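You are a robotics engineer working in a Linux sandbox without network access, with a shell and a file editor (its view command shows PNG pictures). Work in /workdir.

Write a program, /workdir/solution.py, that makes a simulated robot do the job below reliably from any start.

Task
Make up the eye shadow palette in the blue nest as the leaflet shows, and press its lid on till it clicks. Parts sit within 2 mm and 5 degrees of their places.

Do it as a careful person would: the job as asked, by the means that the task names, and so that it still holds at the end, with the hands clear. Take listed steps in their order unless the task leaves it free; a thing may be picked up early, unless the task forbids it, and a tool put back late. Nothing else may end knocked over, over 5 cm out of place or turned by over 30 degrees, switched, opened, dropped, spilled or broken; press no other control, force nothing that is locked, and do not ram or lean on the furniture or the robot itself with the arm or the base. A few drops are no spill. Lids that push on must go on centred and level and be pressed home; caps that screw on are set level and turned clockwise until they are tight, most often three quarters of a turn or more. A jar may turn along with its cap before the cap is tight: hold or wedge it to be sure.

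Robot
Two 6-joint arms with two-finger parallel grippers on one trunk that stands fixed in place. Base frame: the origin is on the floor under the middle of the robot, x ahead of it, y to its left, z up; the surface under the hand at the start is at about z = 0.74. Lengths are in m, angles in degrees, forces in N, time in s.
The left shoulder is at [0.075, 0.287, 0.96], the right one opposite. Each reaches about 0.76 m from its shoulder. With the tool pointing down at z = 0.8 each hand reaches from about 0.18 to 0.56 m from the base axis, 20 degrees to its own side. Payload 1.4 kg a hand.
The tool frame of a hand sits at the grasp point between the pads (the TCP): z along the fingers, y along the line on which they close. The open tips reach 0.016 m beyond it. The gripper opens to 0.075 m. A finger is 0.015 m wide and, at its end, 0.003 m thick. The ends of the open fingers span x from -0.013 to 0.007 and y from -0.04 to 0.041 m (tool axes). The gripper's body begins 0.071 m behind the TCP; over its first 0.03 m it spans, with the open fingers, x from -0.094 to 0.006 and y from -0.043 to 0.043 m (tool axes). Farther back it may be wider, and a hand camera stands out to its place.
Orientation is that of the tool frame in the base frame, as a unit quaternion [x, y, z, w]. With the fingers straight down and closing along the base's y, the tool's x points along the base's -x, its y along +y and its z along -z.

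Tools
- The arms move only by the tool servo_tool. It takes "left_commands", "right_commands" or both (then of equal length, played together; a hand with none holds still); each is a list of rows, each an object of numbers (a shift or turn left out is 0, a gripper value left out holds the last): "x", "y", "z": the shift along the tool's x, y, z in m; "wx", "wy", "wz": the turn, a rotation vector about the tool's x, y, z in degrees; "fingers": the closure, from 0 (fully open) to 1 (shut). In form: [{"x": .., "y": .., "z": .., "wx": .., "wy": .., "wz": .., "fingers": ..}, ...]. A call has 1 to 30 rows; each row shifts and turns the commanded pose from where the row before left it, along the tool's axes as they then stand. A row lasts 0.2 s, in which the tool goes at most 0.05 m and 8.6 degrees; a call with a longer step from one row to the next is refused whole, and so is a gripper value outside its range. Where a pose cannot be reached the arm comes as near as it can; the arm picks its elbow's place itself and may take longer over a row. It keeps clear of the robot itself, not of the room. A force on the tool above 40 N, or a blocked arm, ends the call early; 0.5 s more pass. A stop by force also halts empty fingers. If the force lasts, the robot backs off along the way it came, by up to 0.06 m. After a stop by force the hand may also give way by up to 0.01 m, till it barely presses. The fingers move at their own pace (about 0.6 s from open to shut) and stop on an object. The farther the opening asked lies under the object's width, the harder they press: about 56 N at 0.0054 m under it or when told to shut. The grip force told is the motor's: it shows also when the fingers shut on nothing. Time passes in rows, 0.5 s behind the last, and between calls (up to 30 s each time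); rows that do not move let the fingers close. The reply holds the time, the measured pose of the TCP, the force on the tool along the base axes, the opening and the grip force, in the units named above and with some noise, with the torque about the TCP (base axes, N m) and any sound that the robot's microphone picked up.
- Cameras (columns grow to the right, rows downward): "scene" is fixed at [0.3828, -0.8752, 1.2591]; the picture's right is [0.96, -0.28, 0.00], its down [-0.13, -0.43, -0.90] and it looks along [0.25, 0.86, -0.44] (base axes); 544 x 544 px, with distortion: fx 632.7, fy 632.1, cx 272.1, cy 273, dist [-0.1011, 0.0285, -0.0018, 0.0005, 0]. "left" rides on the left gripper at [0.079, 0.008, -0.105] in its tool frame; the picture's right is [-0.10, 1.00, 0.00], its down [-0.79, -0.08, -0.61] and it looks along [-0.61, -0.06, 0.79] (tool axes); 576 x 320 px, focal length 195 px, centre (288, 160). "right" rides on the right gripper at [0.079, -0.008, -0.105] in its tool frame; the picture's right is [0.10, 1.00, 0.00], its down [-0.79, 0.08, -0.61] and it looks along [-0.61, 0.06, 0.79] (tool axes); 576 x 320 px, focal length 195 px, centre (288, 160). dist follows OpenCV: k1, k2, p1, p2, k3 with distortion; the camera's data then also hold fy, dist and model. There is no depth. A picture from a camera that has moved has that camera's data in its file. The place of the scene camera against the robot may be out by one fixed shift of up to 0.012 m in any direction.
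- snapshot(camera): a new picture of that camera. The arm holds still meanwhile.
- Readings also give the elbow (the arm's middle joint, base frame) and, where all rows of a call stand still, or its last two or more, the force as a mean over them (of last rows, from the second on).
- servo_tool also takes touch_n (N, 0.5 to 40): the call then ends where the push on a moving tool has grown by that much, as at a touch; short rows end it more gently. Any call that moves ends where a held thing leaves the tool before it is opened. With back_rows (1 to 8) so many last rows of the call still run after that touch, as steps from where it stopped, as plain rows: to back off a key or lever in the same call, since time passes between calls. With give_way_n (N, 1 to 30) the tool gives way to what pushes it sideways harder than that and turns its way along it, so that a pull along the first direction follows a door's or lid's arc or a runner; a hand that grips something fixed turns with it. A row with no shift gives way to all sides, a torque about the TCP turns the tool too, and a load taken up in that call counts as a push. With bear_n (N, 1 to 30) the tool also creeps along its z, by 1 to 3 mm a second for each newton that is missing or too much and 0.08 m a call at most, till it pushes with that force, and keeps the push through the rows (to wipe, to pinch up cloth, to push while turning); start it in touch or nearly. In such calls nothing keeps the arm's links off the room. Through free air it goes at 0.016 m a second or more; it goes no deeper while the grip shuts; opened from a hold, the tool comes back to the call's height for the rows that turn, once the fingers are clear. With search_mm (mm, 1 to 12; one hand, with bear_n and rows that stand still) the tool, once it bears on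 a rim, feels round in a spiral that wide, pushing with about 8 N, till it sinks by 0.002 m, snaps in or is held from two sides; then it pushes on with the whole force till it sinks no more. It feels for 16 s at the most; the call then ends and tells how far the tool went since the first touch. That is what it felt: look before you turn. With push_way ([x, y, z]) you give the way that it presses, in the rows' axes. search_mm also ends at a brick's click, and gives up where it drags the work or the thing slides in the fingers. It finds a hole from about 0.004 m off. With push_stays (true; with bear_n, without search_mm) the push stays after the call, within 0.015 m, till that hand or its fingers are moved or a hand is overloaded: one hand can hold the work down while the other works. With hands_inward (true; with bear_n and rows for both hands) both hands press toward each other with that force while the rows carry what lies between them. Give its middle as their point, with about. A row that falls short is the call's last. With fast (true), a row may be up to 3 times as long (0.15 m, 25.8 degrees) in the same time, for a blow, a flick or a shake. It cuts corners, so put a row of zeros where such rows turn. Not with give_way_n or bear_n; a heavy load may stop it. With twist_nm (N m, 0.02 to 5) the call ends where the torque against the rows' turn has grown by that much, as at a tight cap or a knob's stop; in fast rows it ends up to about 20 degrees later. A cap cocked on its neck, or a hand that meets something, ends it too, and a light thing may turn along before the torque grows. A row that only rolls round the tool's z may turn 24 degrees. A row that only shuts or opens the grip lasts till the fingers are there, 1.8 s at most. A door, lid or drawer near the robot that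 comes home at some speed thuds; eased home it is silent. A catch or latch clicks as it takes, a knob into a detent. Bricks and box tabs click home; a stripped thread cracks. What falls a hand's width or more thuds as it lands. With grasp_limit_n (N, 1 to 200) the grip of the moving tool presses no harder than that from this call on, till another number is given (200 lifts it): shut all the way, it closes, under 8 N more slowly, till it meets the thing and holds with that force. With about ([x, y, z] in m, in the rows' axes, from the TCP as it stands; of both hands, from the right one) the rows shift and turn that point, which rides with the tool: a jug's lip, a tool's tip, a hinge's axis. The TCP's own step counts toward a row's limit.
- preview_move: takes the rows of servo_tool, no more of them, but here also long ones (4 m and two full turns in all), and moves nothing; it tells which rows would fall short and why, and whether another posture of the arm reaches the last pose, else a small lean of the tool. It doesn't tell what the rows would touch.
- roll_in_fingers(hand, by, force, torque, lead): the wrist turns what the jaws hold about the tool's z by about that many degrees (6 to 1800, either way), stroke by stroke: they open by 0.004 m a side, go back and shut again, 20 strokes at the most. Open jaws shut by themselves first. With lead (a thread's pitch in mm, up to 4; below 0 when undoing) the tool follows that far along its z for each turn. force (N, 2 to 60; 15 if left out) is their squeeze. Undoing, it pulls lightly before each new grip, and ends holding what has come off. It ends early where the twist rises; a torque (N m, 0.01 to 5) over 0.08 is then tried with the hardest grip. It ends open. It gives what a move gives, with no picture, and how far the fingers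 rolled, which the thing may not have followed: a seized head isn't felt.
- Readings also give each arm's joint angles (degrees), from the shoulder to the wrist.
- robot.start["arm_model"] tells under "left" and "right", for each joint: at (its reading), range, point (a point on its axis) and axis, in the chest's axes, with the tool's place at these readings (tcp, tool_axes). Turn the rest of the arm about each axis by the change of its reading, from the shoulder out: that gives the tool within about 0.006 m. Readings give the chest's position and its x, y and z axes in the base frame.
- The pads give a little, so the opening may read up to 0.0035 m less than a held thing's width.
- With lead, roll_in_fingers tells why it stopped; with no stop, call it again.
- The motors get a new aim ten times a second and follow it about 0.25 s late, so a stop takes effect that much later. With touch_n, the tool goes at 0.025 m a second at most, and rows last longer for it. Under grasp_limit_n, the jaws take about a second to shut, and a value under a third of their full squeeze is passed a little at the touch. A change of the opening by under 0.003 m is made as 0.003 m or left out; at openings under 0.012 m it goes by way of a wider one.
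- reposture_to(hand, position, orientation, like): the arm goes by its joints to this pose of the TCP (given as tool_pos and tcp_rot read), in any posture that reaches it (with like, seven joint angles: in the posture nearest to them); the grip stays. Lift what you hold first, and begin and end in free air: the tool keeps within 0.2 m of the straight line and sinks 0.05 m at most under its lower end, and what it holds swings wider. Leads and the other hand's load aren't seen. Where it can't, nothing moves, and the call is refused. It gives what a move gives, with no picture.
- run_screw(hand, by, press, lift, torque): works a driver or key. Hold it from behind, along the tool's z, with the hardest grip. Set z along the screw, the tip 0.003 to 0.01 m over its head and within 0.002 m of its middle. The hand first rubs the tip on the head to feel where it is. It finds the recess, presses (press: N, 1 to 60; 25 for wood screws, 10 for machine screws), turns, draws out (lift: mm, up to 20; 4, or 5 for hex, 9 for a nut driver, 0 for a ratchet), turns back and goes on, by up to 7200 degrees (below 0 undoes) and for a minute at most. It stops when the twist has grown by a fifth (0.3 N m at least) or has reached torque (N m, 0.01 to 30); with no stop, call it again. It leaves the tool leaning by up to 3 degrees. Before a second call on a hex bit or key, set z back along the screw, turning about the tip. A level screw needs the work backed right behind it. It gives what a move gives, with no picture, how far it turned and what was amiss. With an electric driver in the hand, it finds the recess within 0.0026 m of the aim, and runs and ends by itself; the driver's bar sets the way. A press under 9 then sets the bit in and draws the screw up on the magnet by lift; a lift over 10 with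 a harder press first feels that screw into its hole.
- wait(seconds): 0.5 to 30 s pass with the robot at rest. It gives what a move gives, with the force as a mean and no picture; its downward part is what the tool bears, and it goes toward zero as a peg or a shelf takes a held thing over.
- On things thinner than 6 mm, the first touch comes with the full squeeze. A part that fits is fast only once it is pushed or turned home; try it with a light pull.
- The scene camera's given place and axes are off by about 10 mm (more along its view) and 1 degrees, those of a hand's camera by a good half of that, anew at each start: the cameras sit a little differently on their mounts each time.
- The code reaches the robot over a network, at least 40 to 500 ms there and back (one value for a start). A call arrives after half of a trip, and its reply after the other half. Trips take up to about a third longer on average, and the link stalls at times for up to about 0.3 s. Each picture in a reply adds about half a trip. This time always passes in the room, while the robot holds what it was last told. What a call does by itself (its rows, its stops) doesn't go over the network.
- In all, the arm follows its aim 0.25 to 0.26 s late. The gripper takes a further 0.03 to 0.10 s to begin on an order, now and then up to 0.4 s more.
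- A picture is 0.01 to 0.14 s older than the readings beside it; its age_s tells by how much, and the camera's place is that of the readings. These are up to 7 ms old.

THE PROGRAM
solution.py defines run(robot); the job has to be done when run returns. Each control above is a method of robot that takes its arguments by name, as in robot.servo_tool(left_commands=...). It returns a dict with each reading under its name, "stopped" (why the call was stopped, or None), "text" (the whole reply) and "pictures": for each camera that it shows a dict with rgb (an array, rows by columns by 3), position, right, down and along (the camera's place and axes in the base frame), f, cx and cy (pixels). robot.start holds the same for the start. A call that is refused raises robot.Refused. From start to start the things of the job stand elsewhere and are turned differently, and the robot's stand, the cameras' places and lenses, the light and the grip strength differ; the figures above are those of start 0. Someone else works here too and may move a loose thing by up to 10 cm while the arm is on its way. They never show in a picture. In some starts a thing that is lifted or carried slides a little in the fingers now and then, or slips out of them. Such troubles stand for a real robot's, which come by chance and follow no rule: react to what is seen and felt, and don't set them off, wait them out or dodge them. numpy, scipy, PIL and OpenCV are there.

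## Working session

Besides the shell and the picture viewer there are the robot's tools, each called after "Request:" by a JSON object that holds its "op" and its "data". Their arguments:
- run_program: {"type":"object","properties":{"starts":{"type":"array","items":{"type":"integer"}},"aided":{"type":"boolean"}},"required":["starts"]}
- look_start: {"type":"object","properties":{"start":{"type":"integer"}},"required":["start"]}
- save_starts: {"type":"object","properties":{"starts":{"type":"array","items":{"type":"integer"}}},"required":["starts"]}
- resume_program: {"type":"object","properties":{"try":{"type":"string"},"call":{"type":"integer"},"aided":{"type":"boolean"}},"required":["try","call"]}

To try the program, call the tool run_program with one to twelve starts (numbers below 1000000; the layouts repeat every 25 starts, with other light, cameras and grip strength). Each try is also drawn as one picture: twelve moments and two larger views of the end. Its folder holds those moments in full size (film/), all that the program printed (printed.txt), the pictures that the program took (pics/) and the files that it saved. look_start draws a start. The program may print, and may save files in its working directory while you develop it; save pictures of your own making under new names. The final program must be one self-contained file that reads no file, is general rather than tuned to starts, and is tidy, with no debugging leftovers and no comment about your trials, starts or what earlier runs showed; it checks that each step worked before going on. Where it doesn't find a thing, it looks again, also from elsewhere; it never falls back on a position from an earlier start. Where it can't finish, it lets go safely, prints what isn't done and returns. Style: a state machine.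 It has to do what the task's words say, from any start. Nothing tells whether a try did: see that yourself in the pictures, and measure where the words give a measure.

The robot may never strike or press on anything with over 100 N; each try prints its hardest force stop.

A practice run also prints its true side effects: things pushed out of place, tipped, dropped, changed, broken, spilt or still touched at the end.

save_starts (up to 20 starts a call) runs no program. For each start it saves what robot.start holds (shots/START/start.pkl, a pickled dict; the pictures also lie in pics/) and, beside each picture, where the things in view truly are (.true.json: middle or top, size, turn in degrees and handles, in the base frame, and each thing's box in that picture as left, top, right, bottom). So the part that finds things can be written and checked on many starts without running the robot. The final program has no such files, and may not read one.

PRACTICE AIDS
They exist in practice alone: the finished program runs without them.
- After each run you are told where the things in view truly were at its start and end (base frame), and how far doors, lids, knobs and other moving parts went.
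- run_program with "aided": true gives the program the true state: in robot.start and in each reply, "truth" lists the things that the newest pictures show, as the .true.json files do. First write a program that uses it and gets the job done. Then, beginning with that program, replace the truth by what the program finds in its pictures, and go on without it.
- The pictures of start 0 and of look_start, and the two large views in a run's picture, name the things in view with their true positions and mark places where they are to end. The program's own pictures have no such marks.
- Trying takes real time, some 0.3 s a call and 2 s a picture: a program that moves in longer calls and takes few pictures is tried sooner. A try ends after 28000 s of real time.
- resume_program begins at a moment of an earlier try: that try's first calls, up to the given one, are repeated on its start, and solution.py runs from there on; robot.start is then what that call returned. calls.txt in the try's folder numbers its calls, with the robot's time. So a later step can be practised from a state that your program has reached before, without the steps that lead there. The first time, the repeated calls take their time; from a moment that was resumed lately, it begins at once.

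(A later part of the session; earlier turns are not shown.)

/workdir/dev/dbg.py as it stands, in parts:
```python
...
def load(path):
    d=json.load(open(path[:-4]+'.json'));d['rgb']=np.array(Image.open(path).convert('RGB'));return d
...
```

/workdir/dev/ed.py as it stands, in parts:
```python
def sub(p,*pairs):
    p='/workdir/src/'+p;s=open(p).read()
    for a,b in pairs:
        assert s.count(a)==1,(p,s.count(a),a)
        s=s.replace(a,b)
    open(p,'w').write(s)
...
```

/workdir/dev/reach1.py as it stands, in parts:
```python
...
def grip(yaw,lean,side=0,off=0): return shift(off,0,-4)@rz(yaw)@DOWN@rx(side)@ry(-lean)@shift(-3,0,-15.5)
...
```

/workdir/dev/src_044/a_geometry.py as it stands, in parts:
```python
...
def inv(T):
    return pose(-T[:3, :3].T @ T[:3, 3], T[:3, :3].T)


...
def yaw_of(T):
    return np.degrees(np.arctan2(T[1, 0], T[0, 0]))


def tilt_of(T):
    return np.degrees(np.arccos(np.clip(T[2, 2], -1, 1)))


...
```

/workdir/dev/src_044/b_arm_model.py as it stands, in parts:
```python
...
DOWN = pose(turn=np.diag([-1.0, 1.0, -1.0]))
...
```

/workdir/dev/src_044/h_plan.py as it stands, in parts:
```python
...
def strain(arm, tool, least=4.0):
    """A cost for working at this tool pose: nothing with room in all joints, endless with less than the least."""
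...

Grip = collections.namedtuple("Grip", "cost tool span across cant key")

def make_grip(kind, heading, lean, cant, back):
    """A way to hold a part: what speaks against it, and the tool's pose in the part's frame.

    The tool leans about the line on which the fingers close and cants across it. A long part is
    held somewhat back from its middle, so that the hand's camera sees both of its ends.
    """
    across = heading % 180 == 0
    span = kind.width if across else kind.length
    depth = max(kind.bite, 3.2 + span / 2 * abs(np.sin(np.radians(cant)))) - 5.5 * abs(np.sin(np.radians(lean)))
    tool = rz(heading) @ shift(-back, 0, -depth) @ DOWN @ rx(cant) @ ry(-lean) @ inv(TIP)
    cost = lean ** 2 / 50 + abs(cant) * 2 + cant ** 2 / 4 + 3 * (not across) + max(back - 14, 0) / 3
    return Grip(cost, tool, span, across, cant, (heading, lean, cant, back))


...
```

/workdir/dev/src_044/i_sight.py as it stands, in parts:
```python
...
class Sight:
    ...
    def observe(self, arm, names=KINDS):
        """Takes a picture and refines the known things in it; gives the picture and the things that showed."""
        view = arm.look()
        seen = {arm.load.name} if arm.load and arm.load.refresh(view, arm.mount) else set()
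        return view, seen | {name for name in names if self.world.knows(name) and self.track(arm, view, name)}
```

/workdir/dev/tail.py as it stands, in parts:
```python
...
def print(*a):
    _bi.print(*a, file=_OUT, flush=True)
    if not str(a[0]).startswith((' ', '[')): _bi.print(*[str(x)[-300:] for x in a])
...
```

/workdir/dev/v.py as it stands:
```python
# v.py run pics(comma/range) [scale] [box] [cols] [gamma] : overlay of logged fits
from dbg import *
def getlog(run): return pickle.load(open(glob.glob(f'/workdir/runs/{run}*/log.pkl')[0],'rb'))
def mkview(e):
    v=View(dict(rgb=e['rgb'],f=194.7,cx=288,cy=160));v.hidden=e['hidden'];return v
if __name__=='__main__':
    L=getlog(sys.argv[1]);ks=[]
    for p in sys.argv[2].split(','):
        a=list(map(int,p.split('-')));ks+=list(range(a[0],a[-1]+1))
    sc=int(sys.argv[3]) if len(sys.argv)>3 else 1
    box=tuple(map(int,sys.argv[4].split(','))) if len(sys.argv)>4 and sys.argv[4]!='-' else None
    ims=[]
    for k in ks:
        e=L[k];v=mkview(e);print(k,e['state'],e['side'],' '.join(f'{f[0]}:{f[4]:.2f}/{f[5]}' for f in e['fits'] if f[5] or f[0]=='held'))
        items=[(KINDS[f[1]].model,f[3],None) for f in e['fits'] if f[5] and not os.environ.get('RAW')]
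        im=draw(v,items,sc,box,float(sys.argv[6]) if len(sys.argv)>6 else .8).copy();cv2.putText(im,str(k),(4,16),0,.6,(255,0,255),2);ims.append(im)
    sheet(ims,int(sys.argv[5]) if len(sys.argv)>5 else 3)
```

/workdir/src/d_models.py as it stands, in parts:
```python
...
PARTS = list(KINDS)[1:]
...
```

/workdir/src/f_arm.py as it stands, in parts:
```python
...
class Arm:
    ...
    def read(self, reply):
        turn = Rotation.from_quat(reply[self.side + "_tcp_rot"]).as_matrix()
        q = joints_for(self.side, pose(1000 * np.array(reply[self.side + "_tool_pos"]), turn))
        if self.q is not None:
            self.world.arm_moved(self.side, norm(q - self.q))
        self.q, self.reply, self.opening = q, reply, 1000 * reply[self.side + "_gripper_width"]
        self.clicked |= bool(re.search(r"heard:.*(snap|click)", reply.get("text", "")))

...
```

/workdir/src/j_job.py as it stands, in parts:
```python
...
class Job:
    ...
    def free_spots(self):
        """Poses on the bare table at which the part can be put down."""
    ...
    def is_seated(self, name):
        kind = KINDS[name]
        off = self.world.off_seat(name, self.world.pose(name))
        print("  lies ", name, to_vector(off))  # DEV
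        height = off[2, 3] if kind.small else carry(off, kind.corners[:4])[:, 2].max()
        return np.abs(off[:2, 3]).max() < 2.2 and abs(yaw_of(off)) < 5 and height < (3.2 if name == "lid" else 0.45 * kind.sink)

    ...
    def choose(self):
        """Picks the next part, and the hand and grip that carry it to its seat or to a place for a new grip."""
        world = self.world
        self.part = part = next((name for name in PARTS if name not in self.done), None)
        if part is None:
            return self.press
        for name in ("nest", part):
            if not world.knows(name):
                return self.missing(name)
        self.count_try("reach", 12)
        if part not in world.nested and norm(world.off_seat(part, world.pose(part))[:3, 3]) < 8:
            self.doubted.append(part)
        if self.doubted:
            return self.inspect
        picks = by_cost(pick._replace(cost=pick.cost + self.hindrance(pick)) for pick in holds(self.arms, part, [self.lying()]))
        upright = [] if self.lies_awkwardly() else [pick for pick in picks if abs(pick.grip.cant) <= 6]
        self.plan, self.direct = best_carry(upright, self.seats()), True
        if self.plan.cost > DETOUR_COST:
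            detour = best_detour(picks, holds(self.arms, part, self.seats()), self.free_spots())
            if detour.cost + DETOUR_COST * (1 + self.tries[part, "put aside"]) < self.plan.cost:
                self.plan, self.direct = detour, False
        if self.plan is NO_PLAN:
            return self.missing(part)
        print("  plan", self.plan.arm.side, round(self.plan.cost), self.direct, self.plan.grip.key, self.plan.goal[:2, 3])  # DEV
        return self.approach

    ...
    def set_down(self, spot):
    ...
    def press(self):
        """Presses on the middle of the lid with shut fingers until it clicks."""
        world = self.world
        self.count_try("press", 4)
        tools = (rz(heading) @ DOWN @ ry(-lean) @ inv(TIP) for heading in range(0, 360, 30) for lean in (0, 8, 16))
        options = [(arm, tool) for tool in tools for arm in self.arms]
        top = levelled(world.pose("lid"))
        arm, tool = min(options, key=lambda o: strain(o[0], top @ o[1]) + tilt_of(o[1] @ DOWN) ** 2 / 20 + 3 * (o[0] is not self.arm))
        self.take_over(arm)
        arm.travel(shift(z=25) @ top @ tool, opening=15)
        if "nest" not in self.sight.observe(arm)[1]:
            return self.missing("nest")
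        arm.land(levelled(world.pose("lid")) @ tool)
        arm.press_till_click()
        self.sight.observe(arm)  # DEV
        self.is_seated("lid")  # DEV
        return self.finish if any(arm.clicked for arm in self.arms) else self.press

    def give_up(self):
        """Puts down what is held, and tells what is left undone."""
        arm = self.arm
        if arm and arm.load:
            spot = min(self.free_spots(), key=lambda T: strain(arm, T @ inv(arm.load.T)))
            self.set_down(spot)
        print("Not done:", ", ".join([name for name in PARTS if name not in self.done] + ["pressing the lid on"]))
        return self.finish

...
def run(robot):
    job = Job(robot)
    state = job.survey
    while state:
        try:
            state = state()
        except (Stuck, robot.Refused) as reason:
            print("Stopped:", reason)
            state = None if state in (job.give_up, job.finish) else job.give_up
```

Request:
{"op": "run_program", "data": {"starts": [92,86,91,98,93,90,77,78], "aided": true}}

```text
start 92: the program ran to its end; ended at 678 s after 359 calls; force stops 0; side effects: none; picture: runs/045_start92/film.png
truly, at the start (base frame, m): palette nest middle [0.444, 0.046, 0.748], turned -25.0 degrees; palette case middle [0.413, 0.355, 0.757], turned -74.0 degrees; palette insert middle [0.497, 0.38, 0.757], turned -74.0 degrees; eye shadow pan middle [0.622, -0.211, 0.756], turned -88.0 degrees; eye shadow pan middle [0.624, -0.279, 0.756], turned -88.0 degrees; eye shadow pan middle [0.626, -0.347, 0.756], turned -88.0 degrees; eye shadow pan middle [0.542, -0.214, 0.756], turned -88.0 degrees; eye shadow pan middle [0.544, -0.282, 0.756], turned -88.0 degrees; eye shadow pan middle [0.546, -0.35, 0.756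], turned -88.0 degrees; shadow applicator middle [0.459, -0.284, 0.756], turned -88.0 degrees; palette lid middle [0.582, 0.405, 0.757], turned -74.0 degrees; yellow t-shirt middle [0.31, -0.586, 0.775], its own corners (two of the hem, then the upper outer ends) [[0.305, -0.667, 0.742], [0.287, -0.591, 0.741], [0.408, -0.57, 0.741], [0.237, -0.647, 0.743]], the middle of its top edge [0.362, -0.494, 0.742], 17% lying open; first palette tray middle [0.497, 0.38, 0.75], turned -74.0 degrees; second palette tray middle [0.539, -0.282, 0.746], turned -88.0 degrees
truly, at the end (base frame, m): palette nest middle [0.444, 0.046, 0.748], turned -25.0 degrees; palette case middle [0.447, 0.054, 0.757], turned 155.0 degrees; palette insert middle [0.447, 0.055, 0.761], turned -25.0 degrees; eye shadow pan middle [0.462, 0.055, 0.766], turned -26.0 degrees; eye shadow pan middle [0.392, 0.089, 0.765], turned -25.0 degrees; eye shadow pan middle [0.51, 0.033, 0.765], turned -25.0 degrees; eye shadow pan middle [0.415, 0.078, 0.765], turned -26.0 degrees; eye shadow pan middle [0.485, 0.044, 0.765], turned -25.0 degrees; eye shadow pan middle [0.439, 0.067, 0.765], turned -25.0 degrees; shadow applicator middle [0.441, 0.04, 0.766], turned 155.0 degrees; palette lid middle [0.447, 0.054, 0.767], turned 155.0 degrees; yellow t-shirt middle [0.31, -0.586, 0.775], its own corners (two of the hem, then the upper outer ends) [[0.305, -0.667, 0.742], [0.287, -0.591, 0.741], [0.408, -0.57, 0.741], [0.237, -0.647, 0.743]], the middle of its top edge [0.362, -0.494, 0.742], 17% lying open; first palette tray middle [0.497, 0.38, 0.75], turned -74.0 degrees; second palette tray middle [0.539, -0.282, 0.746], turned -88.0 degrees

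start 86: the program ran to its end; ended at 760 s after 395 calls; force stops 0; side effects: none; picture: runs/045_start86/film.png
truly, at the start (base frame, m): palette nest middle [0.426, 0.096, 0.748], turned 151.0 degrees; palette case middle [0.443, 0.456, 0.757], turned -95.0 degrees; palette insert middle [0.53, 0.448, 0.757], turned -95.0 degrees; eye shadow pan middle [0.614, -0.197, 0.756], turned -95.0 degrees; eye shadow pan middle [0.608, -0.264, 0.756], turned -95.0 degrees; eye shadow pan middle [0.601, -0.332, 0.756], turned -95.0 degrees; eye shadow pan middle [0.535, -0.189, 0.756], turned -95.0 degrees; eye shadow pan middle [0.528, -0.257, 0.756], turned -95.0 degrees; eye shadow pan middle [0.522, -0.324, 0.756], turned -95.0 degrees; shadow applicator middle [0.444, -0.249, 0.756], turned -95.0 degrees; palette lid middle [0.618, 0.441, 0.757], turned -95.0 degrees; yellow t-shirt middle [0.31, -0.586, 0.775], its own corners (two of the hem, then the upper outer ends) [[0.305, -0.667, 0.742], [0.287, -0.591, 0.741], [0.408, -0.57, 0.741], [0.237, -0.647, 0.743]], the middle of its top edge [0.362, -0.494, 0.742], 17% lying open; first palette tray middle [0.53, 0.448, 0.75], turned -95.0 degrees; second palette tray middle [0.523, -0.256, 0.746], turned -95.0 degrees
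truly, at the end (base frame, m): palette nest middle [0.426, 0.096, 0.748], turned 151.0 degrees; palette case middle [0.423, 0.089, 0.757], turned 151.0 degrees; palette insert middle [0.423, 0.089, 0.761], turned 151.0 degrees; eye shadow pan middle [0.408, 0.089, 0.765], turned -29.0 degrees; eye shadow pan middle [0.476, 0.052, 0.765], turned -29.0 degrees; eye shadow pan middle [0.363, 0.114, 0.765], turned -29.0 degrees; eye shadow pan middle [0.454, 0.064, 0.765], turned 151.0 degrees; eye shadow pan middle [0.386, 0.102, 0.765], turned -29.0 degrees; eye shadow pan middle [0.43, 0.077, 0.765], turned -29.0 degrees; shadow applicator middle [0.43, 0.103, 0.765], turned -29.0 degrees; palette lid middle [0.423, 0.089, 0.767], turned 151.0 degrees; yellow t-shirt middle [0.31, -0.586, 0.775], its own corners (two of the hem, then the upper outer ends) [[0.305, -0.667, 0.742], [0.287, -0.591, 0.741], [0.408, -0.57, 0.741], [0.237, -0.647, 0.743]], the middle of its top edge [0.362, -0.494, 0.742], 17% lying open; first palette tray middle [0.53, 0.448, 0.75], turned -95.0 degrees; second palette tray middle [0.523, -0.256, 0.746], turned -95.0 degrees

start 91: the program ran to its end; ended at 966 s after 393 calls; force stops 0; side effects: none; picture: runs/045_start91/film.png
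truly, at the start (base frame, m): palette nest middle [0.466, 0.016, 0.748], turned 46.0 degrees; palette case middle [0.48, 0.37, 0.757], turned -111.0 degrees; palette insert middle [0.562, 0.338, 0.757], turned -111.0 degrees; eye shadow pan middle [0.64, -0.313, 0.756], turned -95.0 degrees; eye shadow pan middle [0.634, -0.381, 0.756], turned -95.0 degrees; eye shadow pan middle [0.629, -0.449, 0.756], turned -95.0 degrees; eye shadow pan middle [0.56, -0.307, 0.756], turned -95.0 degrees; eye shadow pan middle [0.554, -0.375, 0.756], turned -95.0 degrees; eye shadow pan middle [0.549, -0.442, 0.756], turned -95.0 degrees; shadow applicator middle [0.47, -0.368, 0.756], turned -95.0 degrees; palette lid middle [0.644, 0.306, 0.757], turned -111.0 degrees; yellow t-shirt middle [0.31, -0.686, 0.775], its own corners (two of the hem, then the upper outer ends) [[0.305, -0.767, 0.742], [0.287, -0.691, 0.741], [0.408, -0.67, 0.741], [0.237, -0.747, 0.743]], the middle of its top edge [0.362, -0.594, 0.742], 17% lying open; first palette tray middle [0.562, 0.338, 0.75], turned -111.0 degrees; second palette tray middle [0.549, -0.374, 0.746], turned -95.0 degrees
truly, at the end (base frame, m): palette nest middle [0.466, 0.016, 0.748], turned 46.0 degrees; palette case middle [0.46, 0.021, 0.757], turned -134.0 degrees; palette insert middle [0.46, 0.021, 0.761], turned 46.0 degrees; eye shadow pan middle [0.464, 0.036, 0.765], turned -134.0 degrees; eye shadow pan middle [0.41, -0.02, 0.765], turned -135.0 degrees; eye shadow pan middle [0.5, 0.073, 0.765], turned 46.0 degrees; eye shadow pan middle [0.428, -0.002, 0.765], turned -134.0 degrees; eye shadow pan middle [0.482, 0.055, 0.765], turned -134.0 degrees; eye shadow pan middle [0.446, 0.018, 0.765], turned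 46.0 degrees; shadow applicator middle [0.471, 0.01, 0.765], turned 46.0 degrees; palette lid middle [0.46, 0.021, 0.767], turned -135.0 degrees; second palette tray middle [0.55, -0.374, 0.746], turned -95.0 degrees; first palette tray middle [0.562, 0.338, 0.75], turned -111.0 degrees; yellow t-shirt middle [0.31, -0.686, 0.775], its own corners (two of the hem, then the upper outer ends) [[0.305, -0.767, 0.742], [0.287, -0.691, 0.741], [0.408, -0.67, 0.741], [0.237, -0.747, 0.743]], the middle of its top edge [0.362, -0.594, 0.742], 17% lying open; gift box middle [0.19, 0.74, 0.885], turned 0.0 degrees; small parcel middle [0.4, 0.8, 0.9], turned 0.0 degrees
truly, parts that move: gift box lid turns from 0 (shut) to 115 (open) degrees: 110 at the start, 110 to 110 on the way, 110 at the end

start 98: the program ran to its end; ended at 761 s after 369 calls; force stops 0; side effects: none; picture: runs/045_start98/film.png
truly, at the start (base frame, m): palette nest middle [0.457, -0.067, 0.748], turned 38.0 degrees; palette case middle [0.471, 0.285, 0.757], turned -70.0 degrees; palette insert middle [0.554, 0.315, 0.757], turned -70.0 degrees; eye shadow pan middle [0.596, -0.278, 0.756], turned -81.0 degrees; eye shadow pan middle [0.607, -0.345, 0.756], turned -81.0 degrees; eye shadow pan middle [0.618, -0.413, 0.756], turned -81.0 degrees; eye shadow pan middle [0.517, -0.291, 0.756], turned -81.0 degrees; eye shadow pan middle [0.528, -0.358, 0.756], turned -81.0 degrees; eye shadow pan middle [0.538, -0.425, 0.756], turned -81.0 degrees; shadow applicator middle [0.444, -0.371, 0.756], turned -81.0 degrees; palette lid middle [0.637, 0.344, 0.757], turned -70.0 degrees; yellow t-shirt middle [0.31, -0.686, 0.775], its own corners (two of the hem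, then the upper outer ends) [[0.305, -0.767, 0.742], [0.287, -0.691, 0.741], [0.408, -0.67, 0.741], [0.237, -0.747, 0.743]], the middle of its top edge [0.362, -0.594, 0.742], 17% lying open; second palette tray middle [0.523, -0.359, 0.746], turned -81.0 degrees
truly, at the end (base frame, m): palette nest middle [0.457, -0.067, 0.748], turned 38.0 degrees; palette case middle [0.452, -0.061, 0.757], turned -142.0 degrees; palette insert middle [0.453, -0.061, 0.761], turned 38.0 degrees; eye shadow pan middle [0.459, -0.047, 0.765], turned -142.0 degrees; eye shadow pan middle [0.397, -0.095, 0.765], turned -142.0 degrees; eye shadow pan middle [0.5, -0.016, 0.766], turned -142.0 degrees; eye shadow pan middle [0.418, -0.078, 0.765], turned -142.0 degrees; eye shadow pan middle [0.479, -0.032, 0.765], turned -142.0 degrees; eye shadow pan middle [0.438, -0.063, 0.765], turned 38.0 degrees; shadow applicator middle [0.462, -0.074, 0.766], turned -142.0 degrees; palette lid middle [0.452, -0.061, 0.767], turned -142.0 degrees; second palette tray middle [0.523, -0.359, 0.746], turned -81.0 degrees; first palette tray middle [0.554, 0.315, 0.75], turned -70.0 degrees; yellow t-shirt middle [0.31, -0.686, 0.775], its own corners (two of the hem, then the upper outer ends) [[0.305, -0.767, 0.742], [0.287, -0.691, 0.741], [0.408, -0.67, 0.741], [0.237, -0.747, 0.743]], the middle of its top edge [0.362, -0.594, 0.742], 17% lying open; gift box middle [0.19, 0.74, 0.885], turned 0.0 degrees; small parcel middle [0.4, 0.8, 0.9], turned 0.0 degrees
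truly, parts that move: gift box lid turns from 0 (shut) to 115 (open) degrees: 110 at the start, 110 to 110 on the way, 110 at the end

start 93: the program ran to its end; ended at 694 s after 384 calls; force stops 0; side effects: none; picture: runs/045_start93/film.png
truly, at the start (base frame, m): palette nest middle [0.449, 0.011, 0.748], turned -93.0 degrees; palette case middle [0.454, 0.379, 0.757], turned -113.0 degrees; palette insert middle [0.535, 0.344, 0.757], turned -113.0 degrees; eye shadow pan middle [0.63, -0.259, 0.756], turned -106.0 degrees; eye shadow pan middle [0.611, -0.324, 0.756], turned -106.0 degrees; eye shadow pan middle [0.592, -0.39, 0.756], turned -106.0 degrees; eye shadow pan middle [0.553, -0.237, 0.756], turned -106.0 degrees; eye shadow pan middle [0.534, -0.302, 0.756], turned -106.0 degrees; eye shadow pan middle [0.515, -0.367, 0.756], turned -106.0 degrees; shadow applicator middle [0.452, -0.278, 0.756], turned -106.0 degrees; palette lid middle [0.615, 0.31, 0.757], turned -113.0 degrees; yellow t-shirt middle [0.31, -0.686, 0.775], its own corners (two of the hem, then the upper outer ends) [[0.305, -0.767, 0.742], [0.287, -0.691, 0.741], [0.408, -0.67, 0.741], [0.237, -0.747, 0.743]], the middle of its top edge [0.362, -0.594, 0.742], 17% lying open; first palette tray middle [0.535, 0.344, 0.75], turned -113.0 degrees; second palette tray middle [0.529, -0.301, 0.746], turned -106.0 degrees
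truly, at the end (base frame, m): palette nest middle [0.45, 0.011, 0.748], turned -93.0 degrees; palette case middle [0.458, 0.01, 0.757], turned 87.0 degrees; palette insert middle [0.458, 0.01, 0.761], turned -93.0 degrees; eye shadow pan middle [0.465, -0.004, 0.765], turned -93.0 degrees; eye shadow pan middle [0.468, 0.075, 0.765], turned -92.0 degrees; eye shadow pan middle [0.463, -0.056, 0.765], turned -93.0 degrees; eye shadow pan middle [0.467, 0.049, 0.765], turned -93.0 degrees; eye shadow pan middle [0.464, -0.029, 0.765], turned -93.0 degrees; eye shadow pan middle [0.466, 0.023, 0.765], turned 88.0 degrees; shadow applicator middle [0.443, 0.011, 0.765], turned -93.0 degrees; palette lid middle [0.458, 0.01, 0.767], turned 87.0 degrees; second palette tray middle [0.529, -0.301, 0.746], turned -106.0 degrees; first palette tray middle [0.535, 0.344, 0.75], turned -113.0 degrees; yellow t-shirt middle [0.31, -0.686, 0.775], its own corners (two of the hem, then the upper outer ends) [[0.305, -0.767, 0.742], [0.287, -0.691, 0.741], [0.408, -0.67, 0.741], [0.237, -0.747, 0.743]], the middle of its top edge [0.362, -0.594, 0.742], 17% lying open; gift box middle [0.19, 0.74, 0.885], turned 0.0 degrees; small parcel middle [0.4, 0.8, 0.9], turned 0.0 degrees
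truly, parts that move: gift box lid turns from 0 (shut) to 115 (open) degrees: 110 at the start, 110 to 110 on the way, 110 at the end

start 90: the program ran to its end; ended at 838 s after 435 calls; force stops 1, the hardest at 40 N; side effects: none; picture: runs/045_start90/film.png
truly, at the start (base frame, m): palette nest middle [0.479, 0.05, 0.748], turned -113.0 degrees; palette case middle [0.444, 0.373, 0.757], turned -105.0 degrees; palette insert middle [0.529, 0.351, 0.757], turned -105.0 degrees; eye shadow pan middle [0.632, -0.269, 0.756], turned -100.0 degrees; eye shadow pan middle [0.62, -0.336, 0.756], turned -100.0 degrees; eye shadow pan middle [0.608, -0.403, 0.756], turned -100.0 degrees; eye shadow pan middle [0.553, -0.256, 0.756], turned -100.0 degrees; eye shadow pan middle [0.541, -0.323, 0.756], turned -100.0 degrees; eye shadow pan middle [0.53, -0.39, 0.756], turned -100.0 degrees; shadow applicator middle [0.458, -0.308, 0.756], turned -100.0 degrees; palette lid middle [0.614, 0.329, 0.757], turned -105.0 degrees; yellow t-shirt middle [0.31, -0.686, 0.775], its own corners (two of the hem, then the upper outer ends) [[0.305, -0.767, 0.742], [0.287, -0.691, 0.741], [0.408, -0.67, 0.741], [0.237, -0.747, 0.743]], the middle of its top edge [0.362, -0.594, 0.742], 17% lying open; second palette tray middle [0.536, -0.322, 0.746], turned -100.0 degrees; first palette tray middle [0.529, 0.351, 0.75], turned -105.0 degrees
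truly, at the end (base frame, m): palette nest middle [0.479, 0.05, 0.748], turned -113.0 degrees; palette case middle [0.486, 0.046, 0.757], turned 67.0 degrees; palette insert middle [0.486, 0.046, 0.761], turned -113.0 degrees; eye shadow pan middle [0.487, 0.032, 0.766], turned -113.0 degrees; eye shadow pan middle [0.519, 0.103, 0.765], turned 67.0 degrees; eye shadow pan middle [0.466, -0.017, 0.765], turned -113.0 degrees; eye shadow pan middle [0.508, 0.08, 0.765], turned -114.0 degrees; eye shadow pan middle [0.478, 0.008, 0.765], turned 66.0 degrees; eye shadow pan middle [0.498, 0.056, 0.765], turned 67.0 degrees; shadow applicator middle [0.473, 0.053, 0.765], turned 67.0 degrees; palette lid middle [0.486, 0.046, 0.767], turned -114.0 degrees; second palette tray middle [0.536, -0.322, 0.746], turned -100.0 degrees; first palette tray middle [0.529, 0.351, 0.75], turned -105.0 degrees; yellow t-shirt middle [0.31, -0.686, 0.775], its own corners (two of the hem, then the upper outer ends) [[0.305, -0.767, 0.742], [0.287, -0.691, 0.741], [0.408, -0.67, 0.741], [0.237, -0.747, 0.743]], the middle of its top edge [0.362, -0.594, 0.742], 17% lying open; small parcel middle [0.4, 0.8, 0.9], turned 0.0 degrees
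truly, parts that move: gift box lid turns from 0 (shut) to 115 (open) degrees: 110 at the start, 110 to 110 on the way, 110 at the end

start 77: the program ran to its end; ended at 679 s after 355 calls; force stops 0; side effects: none; picture: runs/045_start77/film.png
truly, at the start (base frame, m): palette nest middle [0.397, 0.038, 0.748], turned -102.0 degrees; palette case middle [0.46, 0.411, 0.757], turned -109.0 degrees; palette insert middle [0.544, 0.382, 0.757], turned -109.0 degrees; eye shadow pan middle [0.61, -0.244, 0.756], turned -89.0 degrees; eye shadow pan middle [0.611, -0.312, 0.756], turned -89.0 degrees; eye shadow pan middle [0.613, -0.38, 0.756], turned -89.0 degrees; eye shadow pan middle [0.53, -0.245, 0.756], turned -89.0 degrees; eye shadow pan middle [0.531, -0.313, 0.756], turned -89.0 degrees; eye shadow pan middle [0.533, -0.381, 0.756], turned -89.0 degrees; shadow applicator middle [0.446, -0.315, 0.756], turned -89.0 degrees; palette lid middle [0.627, 0.353, 0.757], turned -109.0 degrees; gift box middle [0.19, 0.74, 0.885], turned 0.0 degrees; yellow t-shirt middle [0.31, -0.686, 0.775], its own corners (two of the hem, then the upper outer ends) [[0.305, -0.767, 0.742], [0.287, -0.691, 0.741], [0.408, -0.67, 0.741], [0.237, -0.747, 0.743]], the middle of its top edge [0.362, -0.594, 0.742], 17% lying open; first palette tray middle [0.544, 0.382, 0.75], turned -109.0 degrees; gift box lid middle [0.19, 0.817, 0.977], turned to 110.0 degrees (shut 0.0, open 115.0); small parcel middle [0.4, 0.8, 0.9], turned 0.0 degrees
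truly, at the end (base frame, m): palette nest middle [0.397, 0.038, 0.748], turned -102.0 degrees; palette case middle [0.405, 0.036, 0.757], turned 78.0 degrees; palette insert middle [0.406, 0.037, 0.761], turned -101.0 degrees; eye shadow pan middle [0.41, 0.022, 0.765], turned -101.0 degrees; eye shadow pan middle [0.426, 0.099, 0.765], turned -101.0 degrees; eye shadow pan middle [0.4, -0.028, 0.765], turned -101.0 degrees; eye shadow pan middle [0.421, 0.073, 0.765], turned 79.0 degrees; eye shadow pan middle [0.405, -0.003, 0.765], turned -101.0 degrees; eye shadow pan middle [0.416, 0.048, 0.765], turned -101.0 degrees; shadow applicator middle [0.39, 0.041, 0.765], turned -101.0 degrees; palette lid middle [0.405, 0.036, 0.767], turned -102.0 degrees; first palette tray middle [0.544, 0.382, 0.75], turned -109.0 degrees; second palette tray middle [0.527, -0.313, 0.746], turned -89.0 degrees; yellow t-shirt middle [0.31, -0.686, 0.775], its own corners (two of the hem, then the upper outer ends) [[0.305, -0.767, 0.742], [0.287, -0.691, 0.741], [0.408, -0.67, 0.741], [0.237, -0.747, 0.743]], the middle of its top edge [0.362, -0.594, 0.742], 17% lying open; gift box middle [0.19, 0.74, 0.885], turned 0.0 degrees; small parcel middle [0.4, 0.8, 0.9], turned 0.0 degrees
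truly, parts that move: gift box lid turns from 0 (shut) to 115 (open) degrees: 110 at the start, 110 to 110 on the way, 110 at the end

start 78: the program ran to its end; ended at 903 s after 375 calls; force stops 0; side effects: none; picture: runs/045_start78/film.png
truly, at the start (base frame, m): palette nest middle [0.439, -0.026, 0.748], turned 49.0 degrees; palette case middle [0.413, 0.27, 0.757], turned -70.0 degrees; palette insert middle [0.496, 0.3, 0.757], turned -70.0 degrees; eye shadow pan middle [0.619, -0.268, 0.756], turned -93.0 degrees; eye shadow pan middle [0.616, -0.336, 0.756], turned -93.0 degrees; eye shadow pan middle [0.613, -0.403, 0.756], turned -93.0 degrees; eye shadow pan middle [0.54, -0.264, 0.756], turned -93.0 degrees; eye shadow pan middle [0.536, -0.332, 0.756], turned -93.0 degrees; eye shadow pan middle [0.533, -0.4, 0.756], turned -93.0 degrees; shadow applicator middle [0.451, -0.328, 0.756], turned -93.0 degrees; palette lid middle [0.579, 0.331, 0.757], turned -70.0 degrees; yellow t-shirt middle [0.31, -0.686, 0.775], its own corners (two of the hem, then the upper outer ends) [[0.305, -0.767, 0.742], [0.287, -0.691, 0.741], [0.408, -0.67, 0.741], [0.237, -0.747, 0.743]], the middle of its top edge [0.362, -0.594, 0.742], 17% lying open; first palette tray middle [0.496, 0.3, 0.75], turned -70.0 degrees; second palette tray middle [0.531, -0.332, 0.746], turned -93.0 degrees
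truly, at the end (base frame, m): palette nest middle [0.439, -0.026, 0.748], turned 49.0 degrees; palette case middle [0.434, -0.02, 0.757], turned -131.0 degrees; palette insert middle [0.434, -0.02, 0.761], turned 49.0 degrees; eye shadow pan middle [0.437, -0.006, 0.765], turned -131.0 degrees; eye shadow pan middle [0.386, -0.065, 0.765], turned -131.0 degrees; eye shadow pan middle [0.471, 0.033, 0.765], turned -131.0 degrees; eye shadow pan middle [0.403, -0.045, 0.765], turned -131.0 degrees; eye shadow pan middle [0.454, 0.014, 0.765], turned -131.0 degrees; eye shadow pan middle [0.42, -0.025, 0.765], turned -131.0 degrees; shadow applicator middle [0.446, -0.031, 0.765], turned -131.0 degrees; palette lid middle [0.434, -0.02, 0.767], turned -131.0 degrees; first palette tray middle [0.496, 0.3, 0.75], turned -70.0 degrees; second palette tray middle [0.531, -0.332, 0.746], turned -93.0 degrees; yellow t-shirt middle [0.31, -0.686, 0.775], its own corners (two of the hem, then the upper outer ends) [[0.305, -0.767, 0.742], [0.287, -0.691, 0.741], [0.408, -0.67, 0.741], [0.237, -0.747, 0.743]], the middle of its top edge [0.362, -0.594, 0.742], 17% lying open; gift box middle [0.19, 0.74, 0.885], turned 0.0 degrees; small parcel middle [0.4, 0.8, 0.9], turned 0.0 degrees
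truly, parts that move: gift box lid turns from 0 (shut) to 115 (open) degrees: 110 at the start, 110 to 110 on the way, 110 at the end
```

```bash
cd /workdir && python dev/stat.py 045; grep -c snap runs/045_*/dev.txt; cat runs/045_*/printed.txt | head; for d in runs/045_*; do echo $d; grep -A12 "border -15.7" $d/dev.txt | grep -e border -e gauge -e down -e '^\[' | cut -c1-90; done | head -90; grep -B6 -A6 STOP runs/045_start90/dev.txt | cut -c1-200
```

```text
045_start77 None:S4 case: inse:S1o2 crea: pink:d2 gold:d2 brow:d2 purp:d9 gree:o4d3 appl:S1 lid:o5d2 None:
045_start78 None:S4 case: inse:S1 crea:o3d8 pink:d2 gold:o4g3 brow:d6 purp: gree:o3d5 appl:S1d2 lid:o4d3 None:
045_start86 None:S4 case: inse: crea:d2 pink:S1d3 gold:S1o3 brow:d2 purp:o4g2 gree: appl:S2A3o2g2P1d2 lid:A3o4g2d4I2 None:
045_start90 None:S4 case:o2 inse:S1 crea:S1A2o3g2P1 pink:S1A3o4g3P1 gold:A2o2g2P1 brow:o2d2 purp:o2d7 gree:o5d3 appl:S2A2I2 lid:o3d2 None:
      STOP 149 stopped in row 1 (right hand): the force on the tool passed its li
045_start91 None:S3 case:o2 inse:o2 crea:S1A2 pink:o3d2 gold:o2 brow:o2d4 purp:A2o3g2P1 gree:A2o4g3P1d2 appl:o3 lid:o3 None:
045_start92 None:S4 case: inse:S1 crea:o5g2d2 pink: gold:o3g2 brow:o3d2 purp: gree:d2 appl:S1d3 lid:d2 None:
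045_start93 None:S3 case:d4 inse:S1A2o3g2P1d2 crea:o3 pink:o6g5d2 gold:o2d2 brow:o2 purp:d3 gree:o6g2 appl:S1o2 lid:o2 None:
045_start98 None:S4 case:o2d2 inse:S1o3g2d3 crea:d2 pink: gold:o2g2 brow:o2 purp: gree:d2 appl:S2A2I2 lid:A2o9g2P1 None:
runs/045_start77/dev.txt:1
runs/045_start78/dev.txt:1
runs/045_start86/dev.txt:1
runs/045_start90/dev.txt:1
runs/045_start91/dev.txt:1
runs/045_start92/dev.txt:1
runs/045_start93/dev.txt:1
runs/045_start98/dev.txt:1
runs/045_start77
  border -15.7
  gauge [ -1.2 -15.1   4.8   0.1   0.6  -0.1]
  down  [-0.  -1.1  0.4  0.2  0.   0.2] 0.5 [ 1.  -0.2  0.1]
[inspect cream c115 p48]
[approach pink c116 p49]
  border -15.7
  gauge [  0.7 -17.8   4.6  -0.1  -0.2  -0.2]
  down  [-0.6 -0.1  2.6  0.1 -0.1  0.2] 2.7 [-0.5  1.6  0.2]
  down  [-0.1  0.4  0.4  0.  -0.   0.2] 0.5 [-0.4  1.3  0.2]
[inspect gold c170 p70]
[approach brown c171 p71]
runs/045_start78
runs/045_start86
runs/045_start90
  border -15.7
  gauge [ -1.6 -16.3   3.5  -0.1   0.   -0.1]
  down  [-1.2 -0.1  0.6  0.2  0.2  0.2] 0.7 [0.7 0.3 0. ]
[inspect cream c118 p45]
[search pink c119 p46]
[approach pink c124 p48]
  border -15.7
  gauge [ -1.9 -15.1   3.6   0.2   0.    0.2]
  down  [ 0.2  0.1  0.8 -0.1 -0.1 -0.1] 0.9 [ 0.8 -0.3 -0.1]
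[inspect gold c237 p86]
[approach brown c238 p87]
  border -15.7
  gauge [ -0.8 -15.5   4.9  -0.2   0.2   0.3]
  down  [-0.6  0.2  2.6  0.2  0.4 -0.3] 2.7 [ 0.7  0.1 -0.2]
  down  [ 0.5 -0.1  2.   0.1  0.2 -0. ] 2.0 [ 1.  -0.1 -0.1]
[inspect brown c267 p98]
[approach purple c268 p99]
runs/045_start91
  border -15.7
  gauge [ -2.6 -14.    4.   -0.2   0.1   0.4]
  down  [ 1.1 -1.2  2.9 -0.3 -0.1 -0.3] 3.0 [ 1.9 -0.8 -0.3]
  down  [ 1.  -1.   2.8 -0.3 -0.1 -0.1] 2.9 [ 1.4 -0.5 -0.2]
  down  [ 1.  -1.   2.6 -0.3 -0.2 -0.3] 2.6 [ 1.1 -0.1 -0.1]
  down  [ 0.3 -0.8  0.1 -0.1  0.1  0.1] 0.2 [ 0.8  0.2 -0.1]
[inspect brown c206 p82]
runs/045_start92
  border -15.7
  gauge [ -0.1 -14.9   3.6   0.2  -0.2  -0. ]
  down  [ 0.7 -0.2  0.1  0.3 -0.4 -0. ] 0.2 [ 0.3 -0.8  0. ]
[inspect gold c195 p74]
[approach brown c196 p75]
  border -15.7
  gauge [  0.  -14.4   4.5   0.   -0.1  -0. ]
  down  [-0.3  0.1  0.2  0.1 -0.  -0.1] 0.3 [-0.2 -1.   0. ]
[inspect purple c256 p99]
[approach green c257 p100]
  border -15.7
  gauge [  0.3 -14.5   4.8   0.2  -0.2   0.1]
  down  [ 0.5 -1.3  2.6  0.3 -0.1  0. ] 2.6 [-0.2 -0.8 -0. ]
  down  [-0.3 -0.8 -0.6  0.2 -0.1  0. ] -0.5 [-0.3 -0.4 -0. ]
[inspect green c284 p110]
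[approach applicator c285 p111]
runs/045_start93
  border -15.7
  gauge [ -1.5 -12.7   4.1  -0.    0.1   0.1]
  down  [ 0.2 -1.  -0.3  0.1 -0.  -0.1] -0.3 [ 1.4 -0.8 -0.1]
[inspect cream c124 p48]
[approach pink c125 p49]
  border -15.7
  gauge [ -0.1 -15.8   3.5  -0.3  -0.1   0.3]
  down  [-1.7 -1.3  3.6  0.2  0.1  0.1] 3.7 [ 0.1  0.4 -0.1]
  down  [ 0.5 -0.2  0.5 -0.  -0.2 -0.2] 0.6 [ 0.8  0.6 -0.1]
[inspect pink c181 p64]
[approach gold c182 p65]
runs/045_start98
  off [0.2 1.5 0.7 0.  0.  0.3]
[grasp pink c140 p53]
  width 25.0 22.4
  rise [-0.3 -0.3 -0.2]
[put_aside pink c145 p54]
  spot [ 344. -120.] 30
   STOP 149 stopped in row 1 (right hand): the force on the tool passed its limit at 40 N (the readings are from after the stop); the commanded pose is now the measured one
  plan left 0 True (180, 0, 0, 0) [503.2  72.6]
[approach pink c152 p56]
[search pink c155 p57]
  plan left 1 True (0, -8, 0, 0) [502.6  72.4]
[approach pink c160 p59]
  hover [-0.3 -1.3 -0.2] [-0.1  0.9 -0.3 -0.5 -0.2  0. ]
```

```bash
cd /workdir/dev && python v.py 045_start90 54,55,56,57,58,59 1 - 3 2>&1 | tail -6; python - <<'E'
import pickle, numpy as np
np.set_printoptions(precision=1, suppress=True, linewidth=200)
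M=pickle.load(open('/workdir/runs/045_start90/moves.pkl','rb'))
print(len(M))
for m in M:
    if 143<=m[1]<=156: print(m[0][0],m[1],m[2],m[7],'cmd',m[3],'lag',m[4],'q-cmd',m[5]-m[3],m[6],m[8])
E
```

```text
54 put_aside pink right held:1.00/23 nest:0.56/25 case:1.00/7 insert:0.54/5
55 put_aside pink right nest:0.55/30 case:1.00/11 insert:0.46/12 pink:0.97/30 applicator:0.94/55
56 approach pink left nest:1.00/45 applicator:0.22/15
57 search pink right 
58 search pink right nest:0.85/149 case:0.59/19 insert:1.00/88 pink:0.97/35
59 approach pink left nest:0.44/14 pink:1.00/30 applicator:0.98/61
243
r 143 grasp pink go cmd [10.2 63.3 57.7 56.  -0.2 70.8] lag [-0.1  0.5 -0.4  0.1 -0.1 -0.1] q-cmd [ 0.2 -1.  -0.3  1.1 -0.1 -0. ] True [-0.5, 0.9, 3.5]
r 144 grasp pink go cmd [10.3 57.9 57.6 61.6 -0.2 70.7] lag [-0.1  0.5 -0.4  0.1 -0.1 -0.1] q-cmd [ 0.1  0.5  0.6 -0.9 -0.1  0. ] True [0.7, 0.0, -0.5]
r 146 put_aside pink travel cmd [ 33.1  36.6 101.8  39.   -0.2  -1.8] lag [-0.1  0.5 -0.4  0.1 -0.1 -0.1] q-cmd [-0.1 -0.1 -0.2 -0.  -0.1  0.2] True [-0.4, 0.5, 0.3]
r 148 put_aside pink land cmd [ 33.1  41.6 103.7  31.9  -0.2  -1.8] lag [-0.1  0.5 -0.4  0.1 -0.1 -0.1] q-cmd [ 0.2 -1.6 -0.4  1.7  0.1  0.2] True [-1.0, -0.2, 4.9]
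r 149 put_aside pink let_go cmd [ 33.1  41.6 103.7  31.9  -0.2  -1.8] lag [-0.1  0.5 -0.4  0.1 -0.1 -0.1] q-cmd [ 0.2 -1.1 -0.4  2.  -0.1  0.2] False [1.0, -0.6, 0.6]
r 150 put_aside pink let_go cmd [ 33.3  40.5 103.2  33.9  -0.3  -1.6] lag [0. 0. 0. 0. 0. 0.] q-cmd [-0.  0. -0. -0.  0.  0.] True [-0.1, -0.7, 1.1]
r 151 put_aside pink go cmd [ 33.3  33.7 102.9  41.   -0.3  -1.6] lag [0. 0. 0. 0. 0. 0.] q-cmd [-0.   0.6 -0.2 -0.6  0.1  0. ] True [0.8, 0.3, 0.3]
r 153 approach pink travel cmd [-15.1   3.4 107.4  66.    0.2  17.2] lag [0. 0. 0. 0. 0. 0.] q-cmd [ 0.4  0.2  0.8 -0.9 -0.3 -0.2] True [0.2, 0.3, -0.2]
l 154 approach pink travel cmd [-60.1  65.5  46.1  69.    0.3 -90.2] lag [-0.1  1.2 -0.9 -0.2 -0.1  0.1] q-cmd [ 0.1 -1.1  1.9 -0.6  0.   0.2] True [1.7, -1.6, 0.3]
l 156 search pink travel cmd [ 16.8   5.3 105.4  69.6   0.3 -16.5] lag [-0.1  1.2 -0.9 -0.2 -0.1  0.1] q-cmd [ 0.1  0.  -0.2 -0.   0.2 -0.6] True [1.6, 0.3, -0.4]
```

View /tmp/a.png

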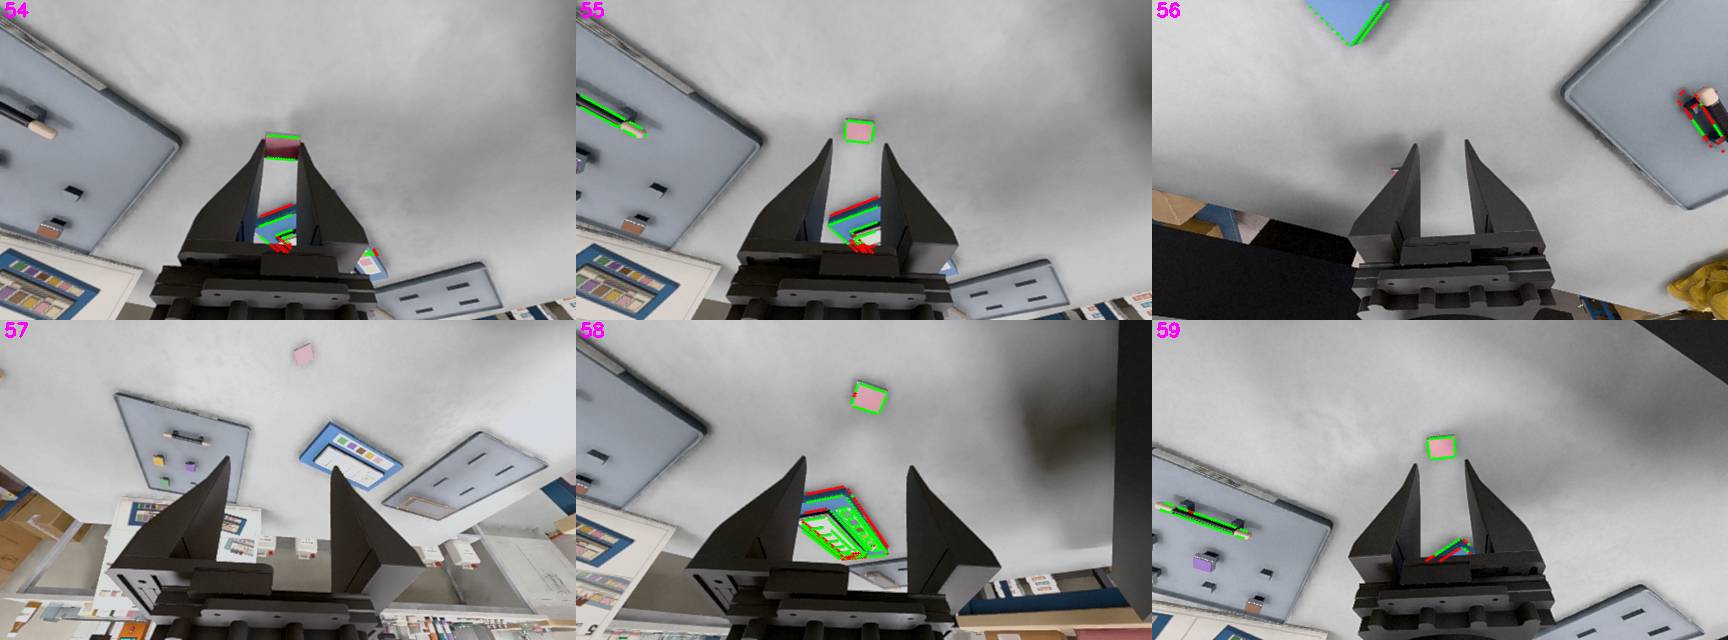

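```bash
cd /workdir && python - <<'E'
exec(open('/workdir/dev/ed.py').read())
sub('h_plan.py',
 ('"cost tool span across cant key"','"cost tool span cant"'),
 ("return Grip(cost, tool, span, across, cant, (heading, lean, cant, back))","return Grip(cost, tool, span, cant)"))
sub('j_job.py',
 ("self.plan.grip.key, ","round(yaw_of(self.plan.grip.tool @ DOWN)), round(tilt_of(self.plan.grip.tool @ DOWN)), "),
 ("""        self.sight.observe(arm)  # DEV
        self.is_seated("lid")  # DEV
        return self.finish if any(arm.clicked for arm in self.arms) else self.press
""","""        if not any(hand.clicked for hand in self.arms):
            return self.press
        print("The palette is made up, and its lid has clicked.")
        return self.finish
"""),
 ("""        \"\"\"Puts down what is held, and tells what is left undone.\"\"\"
        arm = self.arm
        if arm and arm.load:
            spot = min(self.free_spots(), key=lambda T: strain(arm, T @ inv(arm.load.T)))
            self.set_down(spot)
        print("Not done:", ", ".join([name for name in PARTS if name not in self.done] + ["pressing the lid on"]))
""","""        \"\"\"Tells what is left undone, and puts down what is held.\"\"\"
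        arm = self.arm
        print("Not done:", ", ".join([name for name in PARTS if name not in self.done] + ["pressing the lid on"]))
        if arm and arm.load:
            self.set_down(min(self.free_spots(), key=lambda spot: strain(arm, spot @ inv(arm.load.T), -np.inf)))
"""),
 ("""        except (Stuck, robot.Refused) as reason:
            print("Stopped:", reason)
            state = None if state in (job.give_up, job.finish) else job.give_up
""","""        except (Stuck, robot.Refused, np.linalg.LinAlgError) as reason:
            print("Stopped:", reason)
            state = {job.give_up: job.finish, job.finish: None}.get(state, job.give_up)
"""))
E
cat > dev/strip.py <<'E'
import sys, re
s = sys.stdin.read()
s = re.sub(r'\n+(# -{20,})', r'\n\n\n\1', s)
sys.stdout.write(s)
E
cat src/*.py | grep -v -e 'TRACE(' -e '# DEV' | awk '{ if (length($0)>125) print length($0)": "$0 }' | sort -rn | cut -c1-175; python -m pyflakes --version; python -m black --version
```

```text
146: FINGER_FACE = np.array([(3.0, 0.2, 15.1), (-6.3, 0.3, 15.3), (-10.95, 0.2, 9.1), (-18.0, 0.2, 1.25), (-32.0, 1.14, -14.15), (-44.0, 1.9, -27.65)])
146:     "applicator": Kind((89, 7, 7), applicator_model, lambda rgb: ramp(rgb.mean(-1), 120, 70), 759.7, "insert", shift(0, GROOVE_Y, 3.5), 3.5, 4.8),
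143: FINGER_BACK = np.array([(5.1, 2.66, 15.3), (5.3, 4.38, 5.0), (5.1, 6.65, -7.1), (5.6, 7.54, -13.15), (5.5, 14.29, -29.0), (5.6, 21.78, -47.0)])
140:         self.whereabouts = {name: (430, 0) if name == "nest" else (520, 320 if kind.length > 100 else -320) for name, kind in KINDS.items()}
139:         return edges + near_edges(rectangle(169.8, 55.7, z=-8.9), eye, -BRIGHT / 25) + far_edges(rectangle(164.2, 50.1), eye, -BRIGHT / 12)
138:     "insert": Kind((162.6, 48.6, 10), insert_model, lambda rgb: ramp(rgb.mean(-1), 165, 225), 762, "case", shift(z=4.2), 5.8, 5.3, False),
137:         scores = np.minimum(scores, [cv2.filter2D(like, -1, stencil(name, yaw, *shape), borderType=cv2.BORDER_CONSTANT) for yaw in yaws])
134:         arm, tool = min(options, key=lambda o: strain(o[0], top @ o[1]) + tilt_of(o[1] @ DOWN) ** 2 / 20 + 3 * (o[0] is not self.arm))
133:     for x0, x1, width, weights in ((-29.1, 29.1, 7.0, -BRIGHT / 25), (30, 41.3, 7.6, -BLUISH / 25), (-41.3, -30, 7.6, -BLUISH / 25)):
132:         costs = {turn: strain(arm, self.world.seat(self.part) @ rz(turn) @ inv(arm.load.T), 1.5) for turn in KINDS[self.part].turns}
132:             poses = (leaning(view, arm.camera, name, mask, place) for _, place in places if norm((place - arm.camera)[:3, 3]) < 230)
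131:     for distance, turn, lean in itertools.product(nearest * np.array([1, 1.25, 1.55]), range(-180, 180, 20), (0, -12, 12, 24, 36)):
131:         nearer = (joints_for(side, pose(shoulder(side)) @ rz(bearing) @ shift(r, 0, z) @ turn) for r in np.arange(radius, 150, -5))
131:         found = fit(view, fingers_model(self.opening), guess, moved_spread(spread(4, 4, 7, 0.4, 0.4, 0.4), guess), 0 * view.hidden)
130:         others = [name for name in KINDS if name != self.part and world.knows(name) and world.pose(name)[2, 3] > tips[2, 3] + 1.5]
130:         ends.append((np.array([np.degrees(np.arctan2(y, x)), np.hypot(x, y), z, heading]), pose(turn=(rz(-heading) @ T)[:3, :3])))
129:     "case": Kind((170, 56, 10), case_model, lambda rgb: ramp(rgb.mean(-1), 110, 60), 762, "nest", shift(0, POCKET_Y, 6), 4, 5.3),
129:         return [dict(zip(("x", "y", "z", "wx", "wy", "wz"), (move * (0.001, 0.001, 0.001, 1, 1, 1)).tolist())) for move in moves]
129:         _, tool, arm = min(options, key=lambda o: o[0] + 8 * (o[2] is not self.arm) - SIDE[o[2].side] * points[:, 1].mean() / 15)
128:         return np.exp(-0.5 * ((wrap(hue) / (15 if shade == "cream" else 10)) ** 2 + (chroma / 0.35) ** 2 + (level / 0.45) ** 2))
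128:         return np.abs(off[:2, 3]).max() < 2.2 and abs(yaw_of(off)) < 5 and height < (3.2 if name == "lid" else 0.45 * kind.sink)
128:         picks = by_cost(pick._replace(cost=pick.cost + self.hindrance(pick)) for pick in holds(self.arms, part, [self.lying()]))
128:         cost += 12 * sum(norm((tips - other)[:3, 3]) < 12 and abs(tips[:3, 1] @ other[:3, 1]) > 0.85 for other in self.attempts)
127:     "lid": Kind((170, 56, 10.7), lid_model, lambda rgb: ramp(warmth(rgb), 0.06, 0.22), 762.7, "case", shift(z=10.7), 4.2, 5.5),
127:         matches = [shade_of(colour_at(view.expecting(SHADES[shade]), T, points)) == shade for shade, points in swatches.items()
126:         inside = (uv[..., 0] > border) & (uv[..., 0] < w - 1 - border) & (uv[..., 1] > border) & (uv[..., 1] < h - 1 - border)
126:         if self.follow([self.joints(shift(z=RUN_UP) @ target) + SIDESTEP, self.joints(shift(z=6) @ target), goal], (8, 4, 3)):
126:         if name in self.levelled or name in world.nested or sigmas[2] > 2.6 or tilt_of(T) > min(1 + 3 * norm(sigmas[3:5]), 5):
python3.13: No module named pyflakes
python3.13: No module named black
```

```bash
cd /workdir && cat src/*.py | grep -v -e 'TRACE(' -e '# DEV' | awk '{ if (length($0)>120 && length($0)<=125) print length($0)": "$0 }' | cut -c1-175
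```

```text
121:             trials = np.vstack([pool, pool[rng.integers(len(pool), size=1500)] + rng.normal(size=(1500, 6)) @ scatter.T])
122:             score = near[np.arange(len(rows)), cell] @ say - 0.006 * np.einsum("ni,ij,nj->n", trials, information, trials)
125:         hue, chroma, level = (a - b for a, b in zip(hue_chroma_level(rgb), hue_chroma_level(np.array(SHADES[shade], float))))
121:         return min((inv(self.seat(name)) @ T @ rz(turn) for turn in KINDS[name].turns), key=lambda off: abs(yaw_of(off)))
124:         """Whether the fingertips are where this pose has them, within slack: along their width, across it and in height."""
125:         up, over, end = (np.clip(self.joints(T), JOINT_LOW, JOINT_HIGH) for T in (raised(self.tool), raised(target), target))
121:     return camera @ max(fits, key=lambda found: found.share - np.sort(slopes_of(camera @ found.T)) @ (1 / 60, 1 / 400)).T
125:     """The cheapest way to carry a part by way of one of the spots, where it is taken anew; not near the trunk, if it can."""
123:         found, self.T = self.sighting(view, mount, self.doubt if self.kind.thin else NEW_GRIP + spread(0, 0.5, 1, 3, 1, 0))
```

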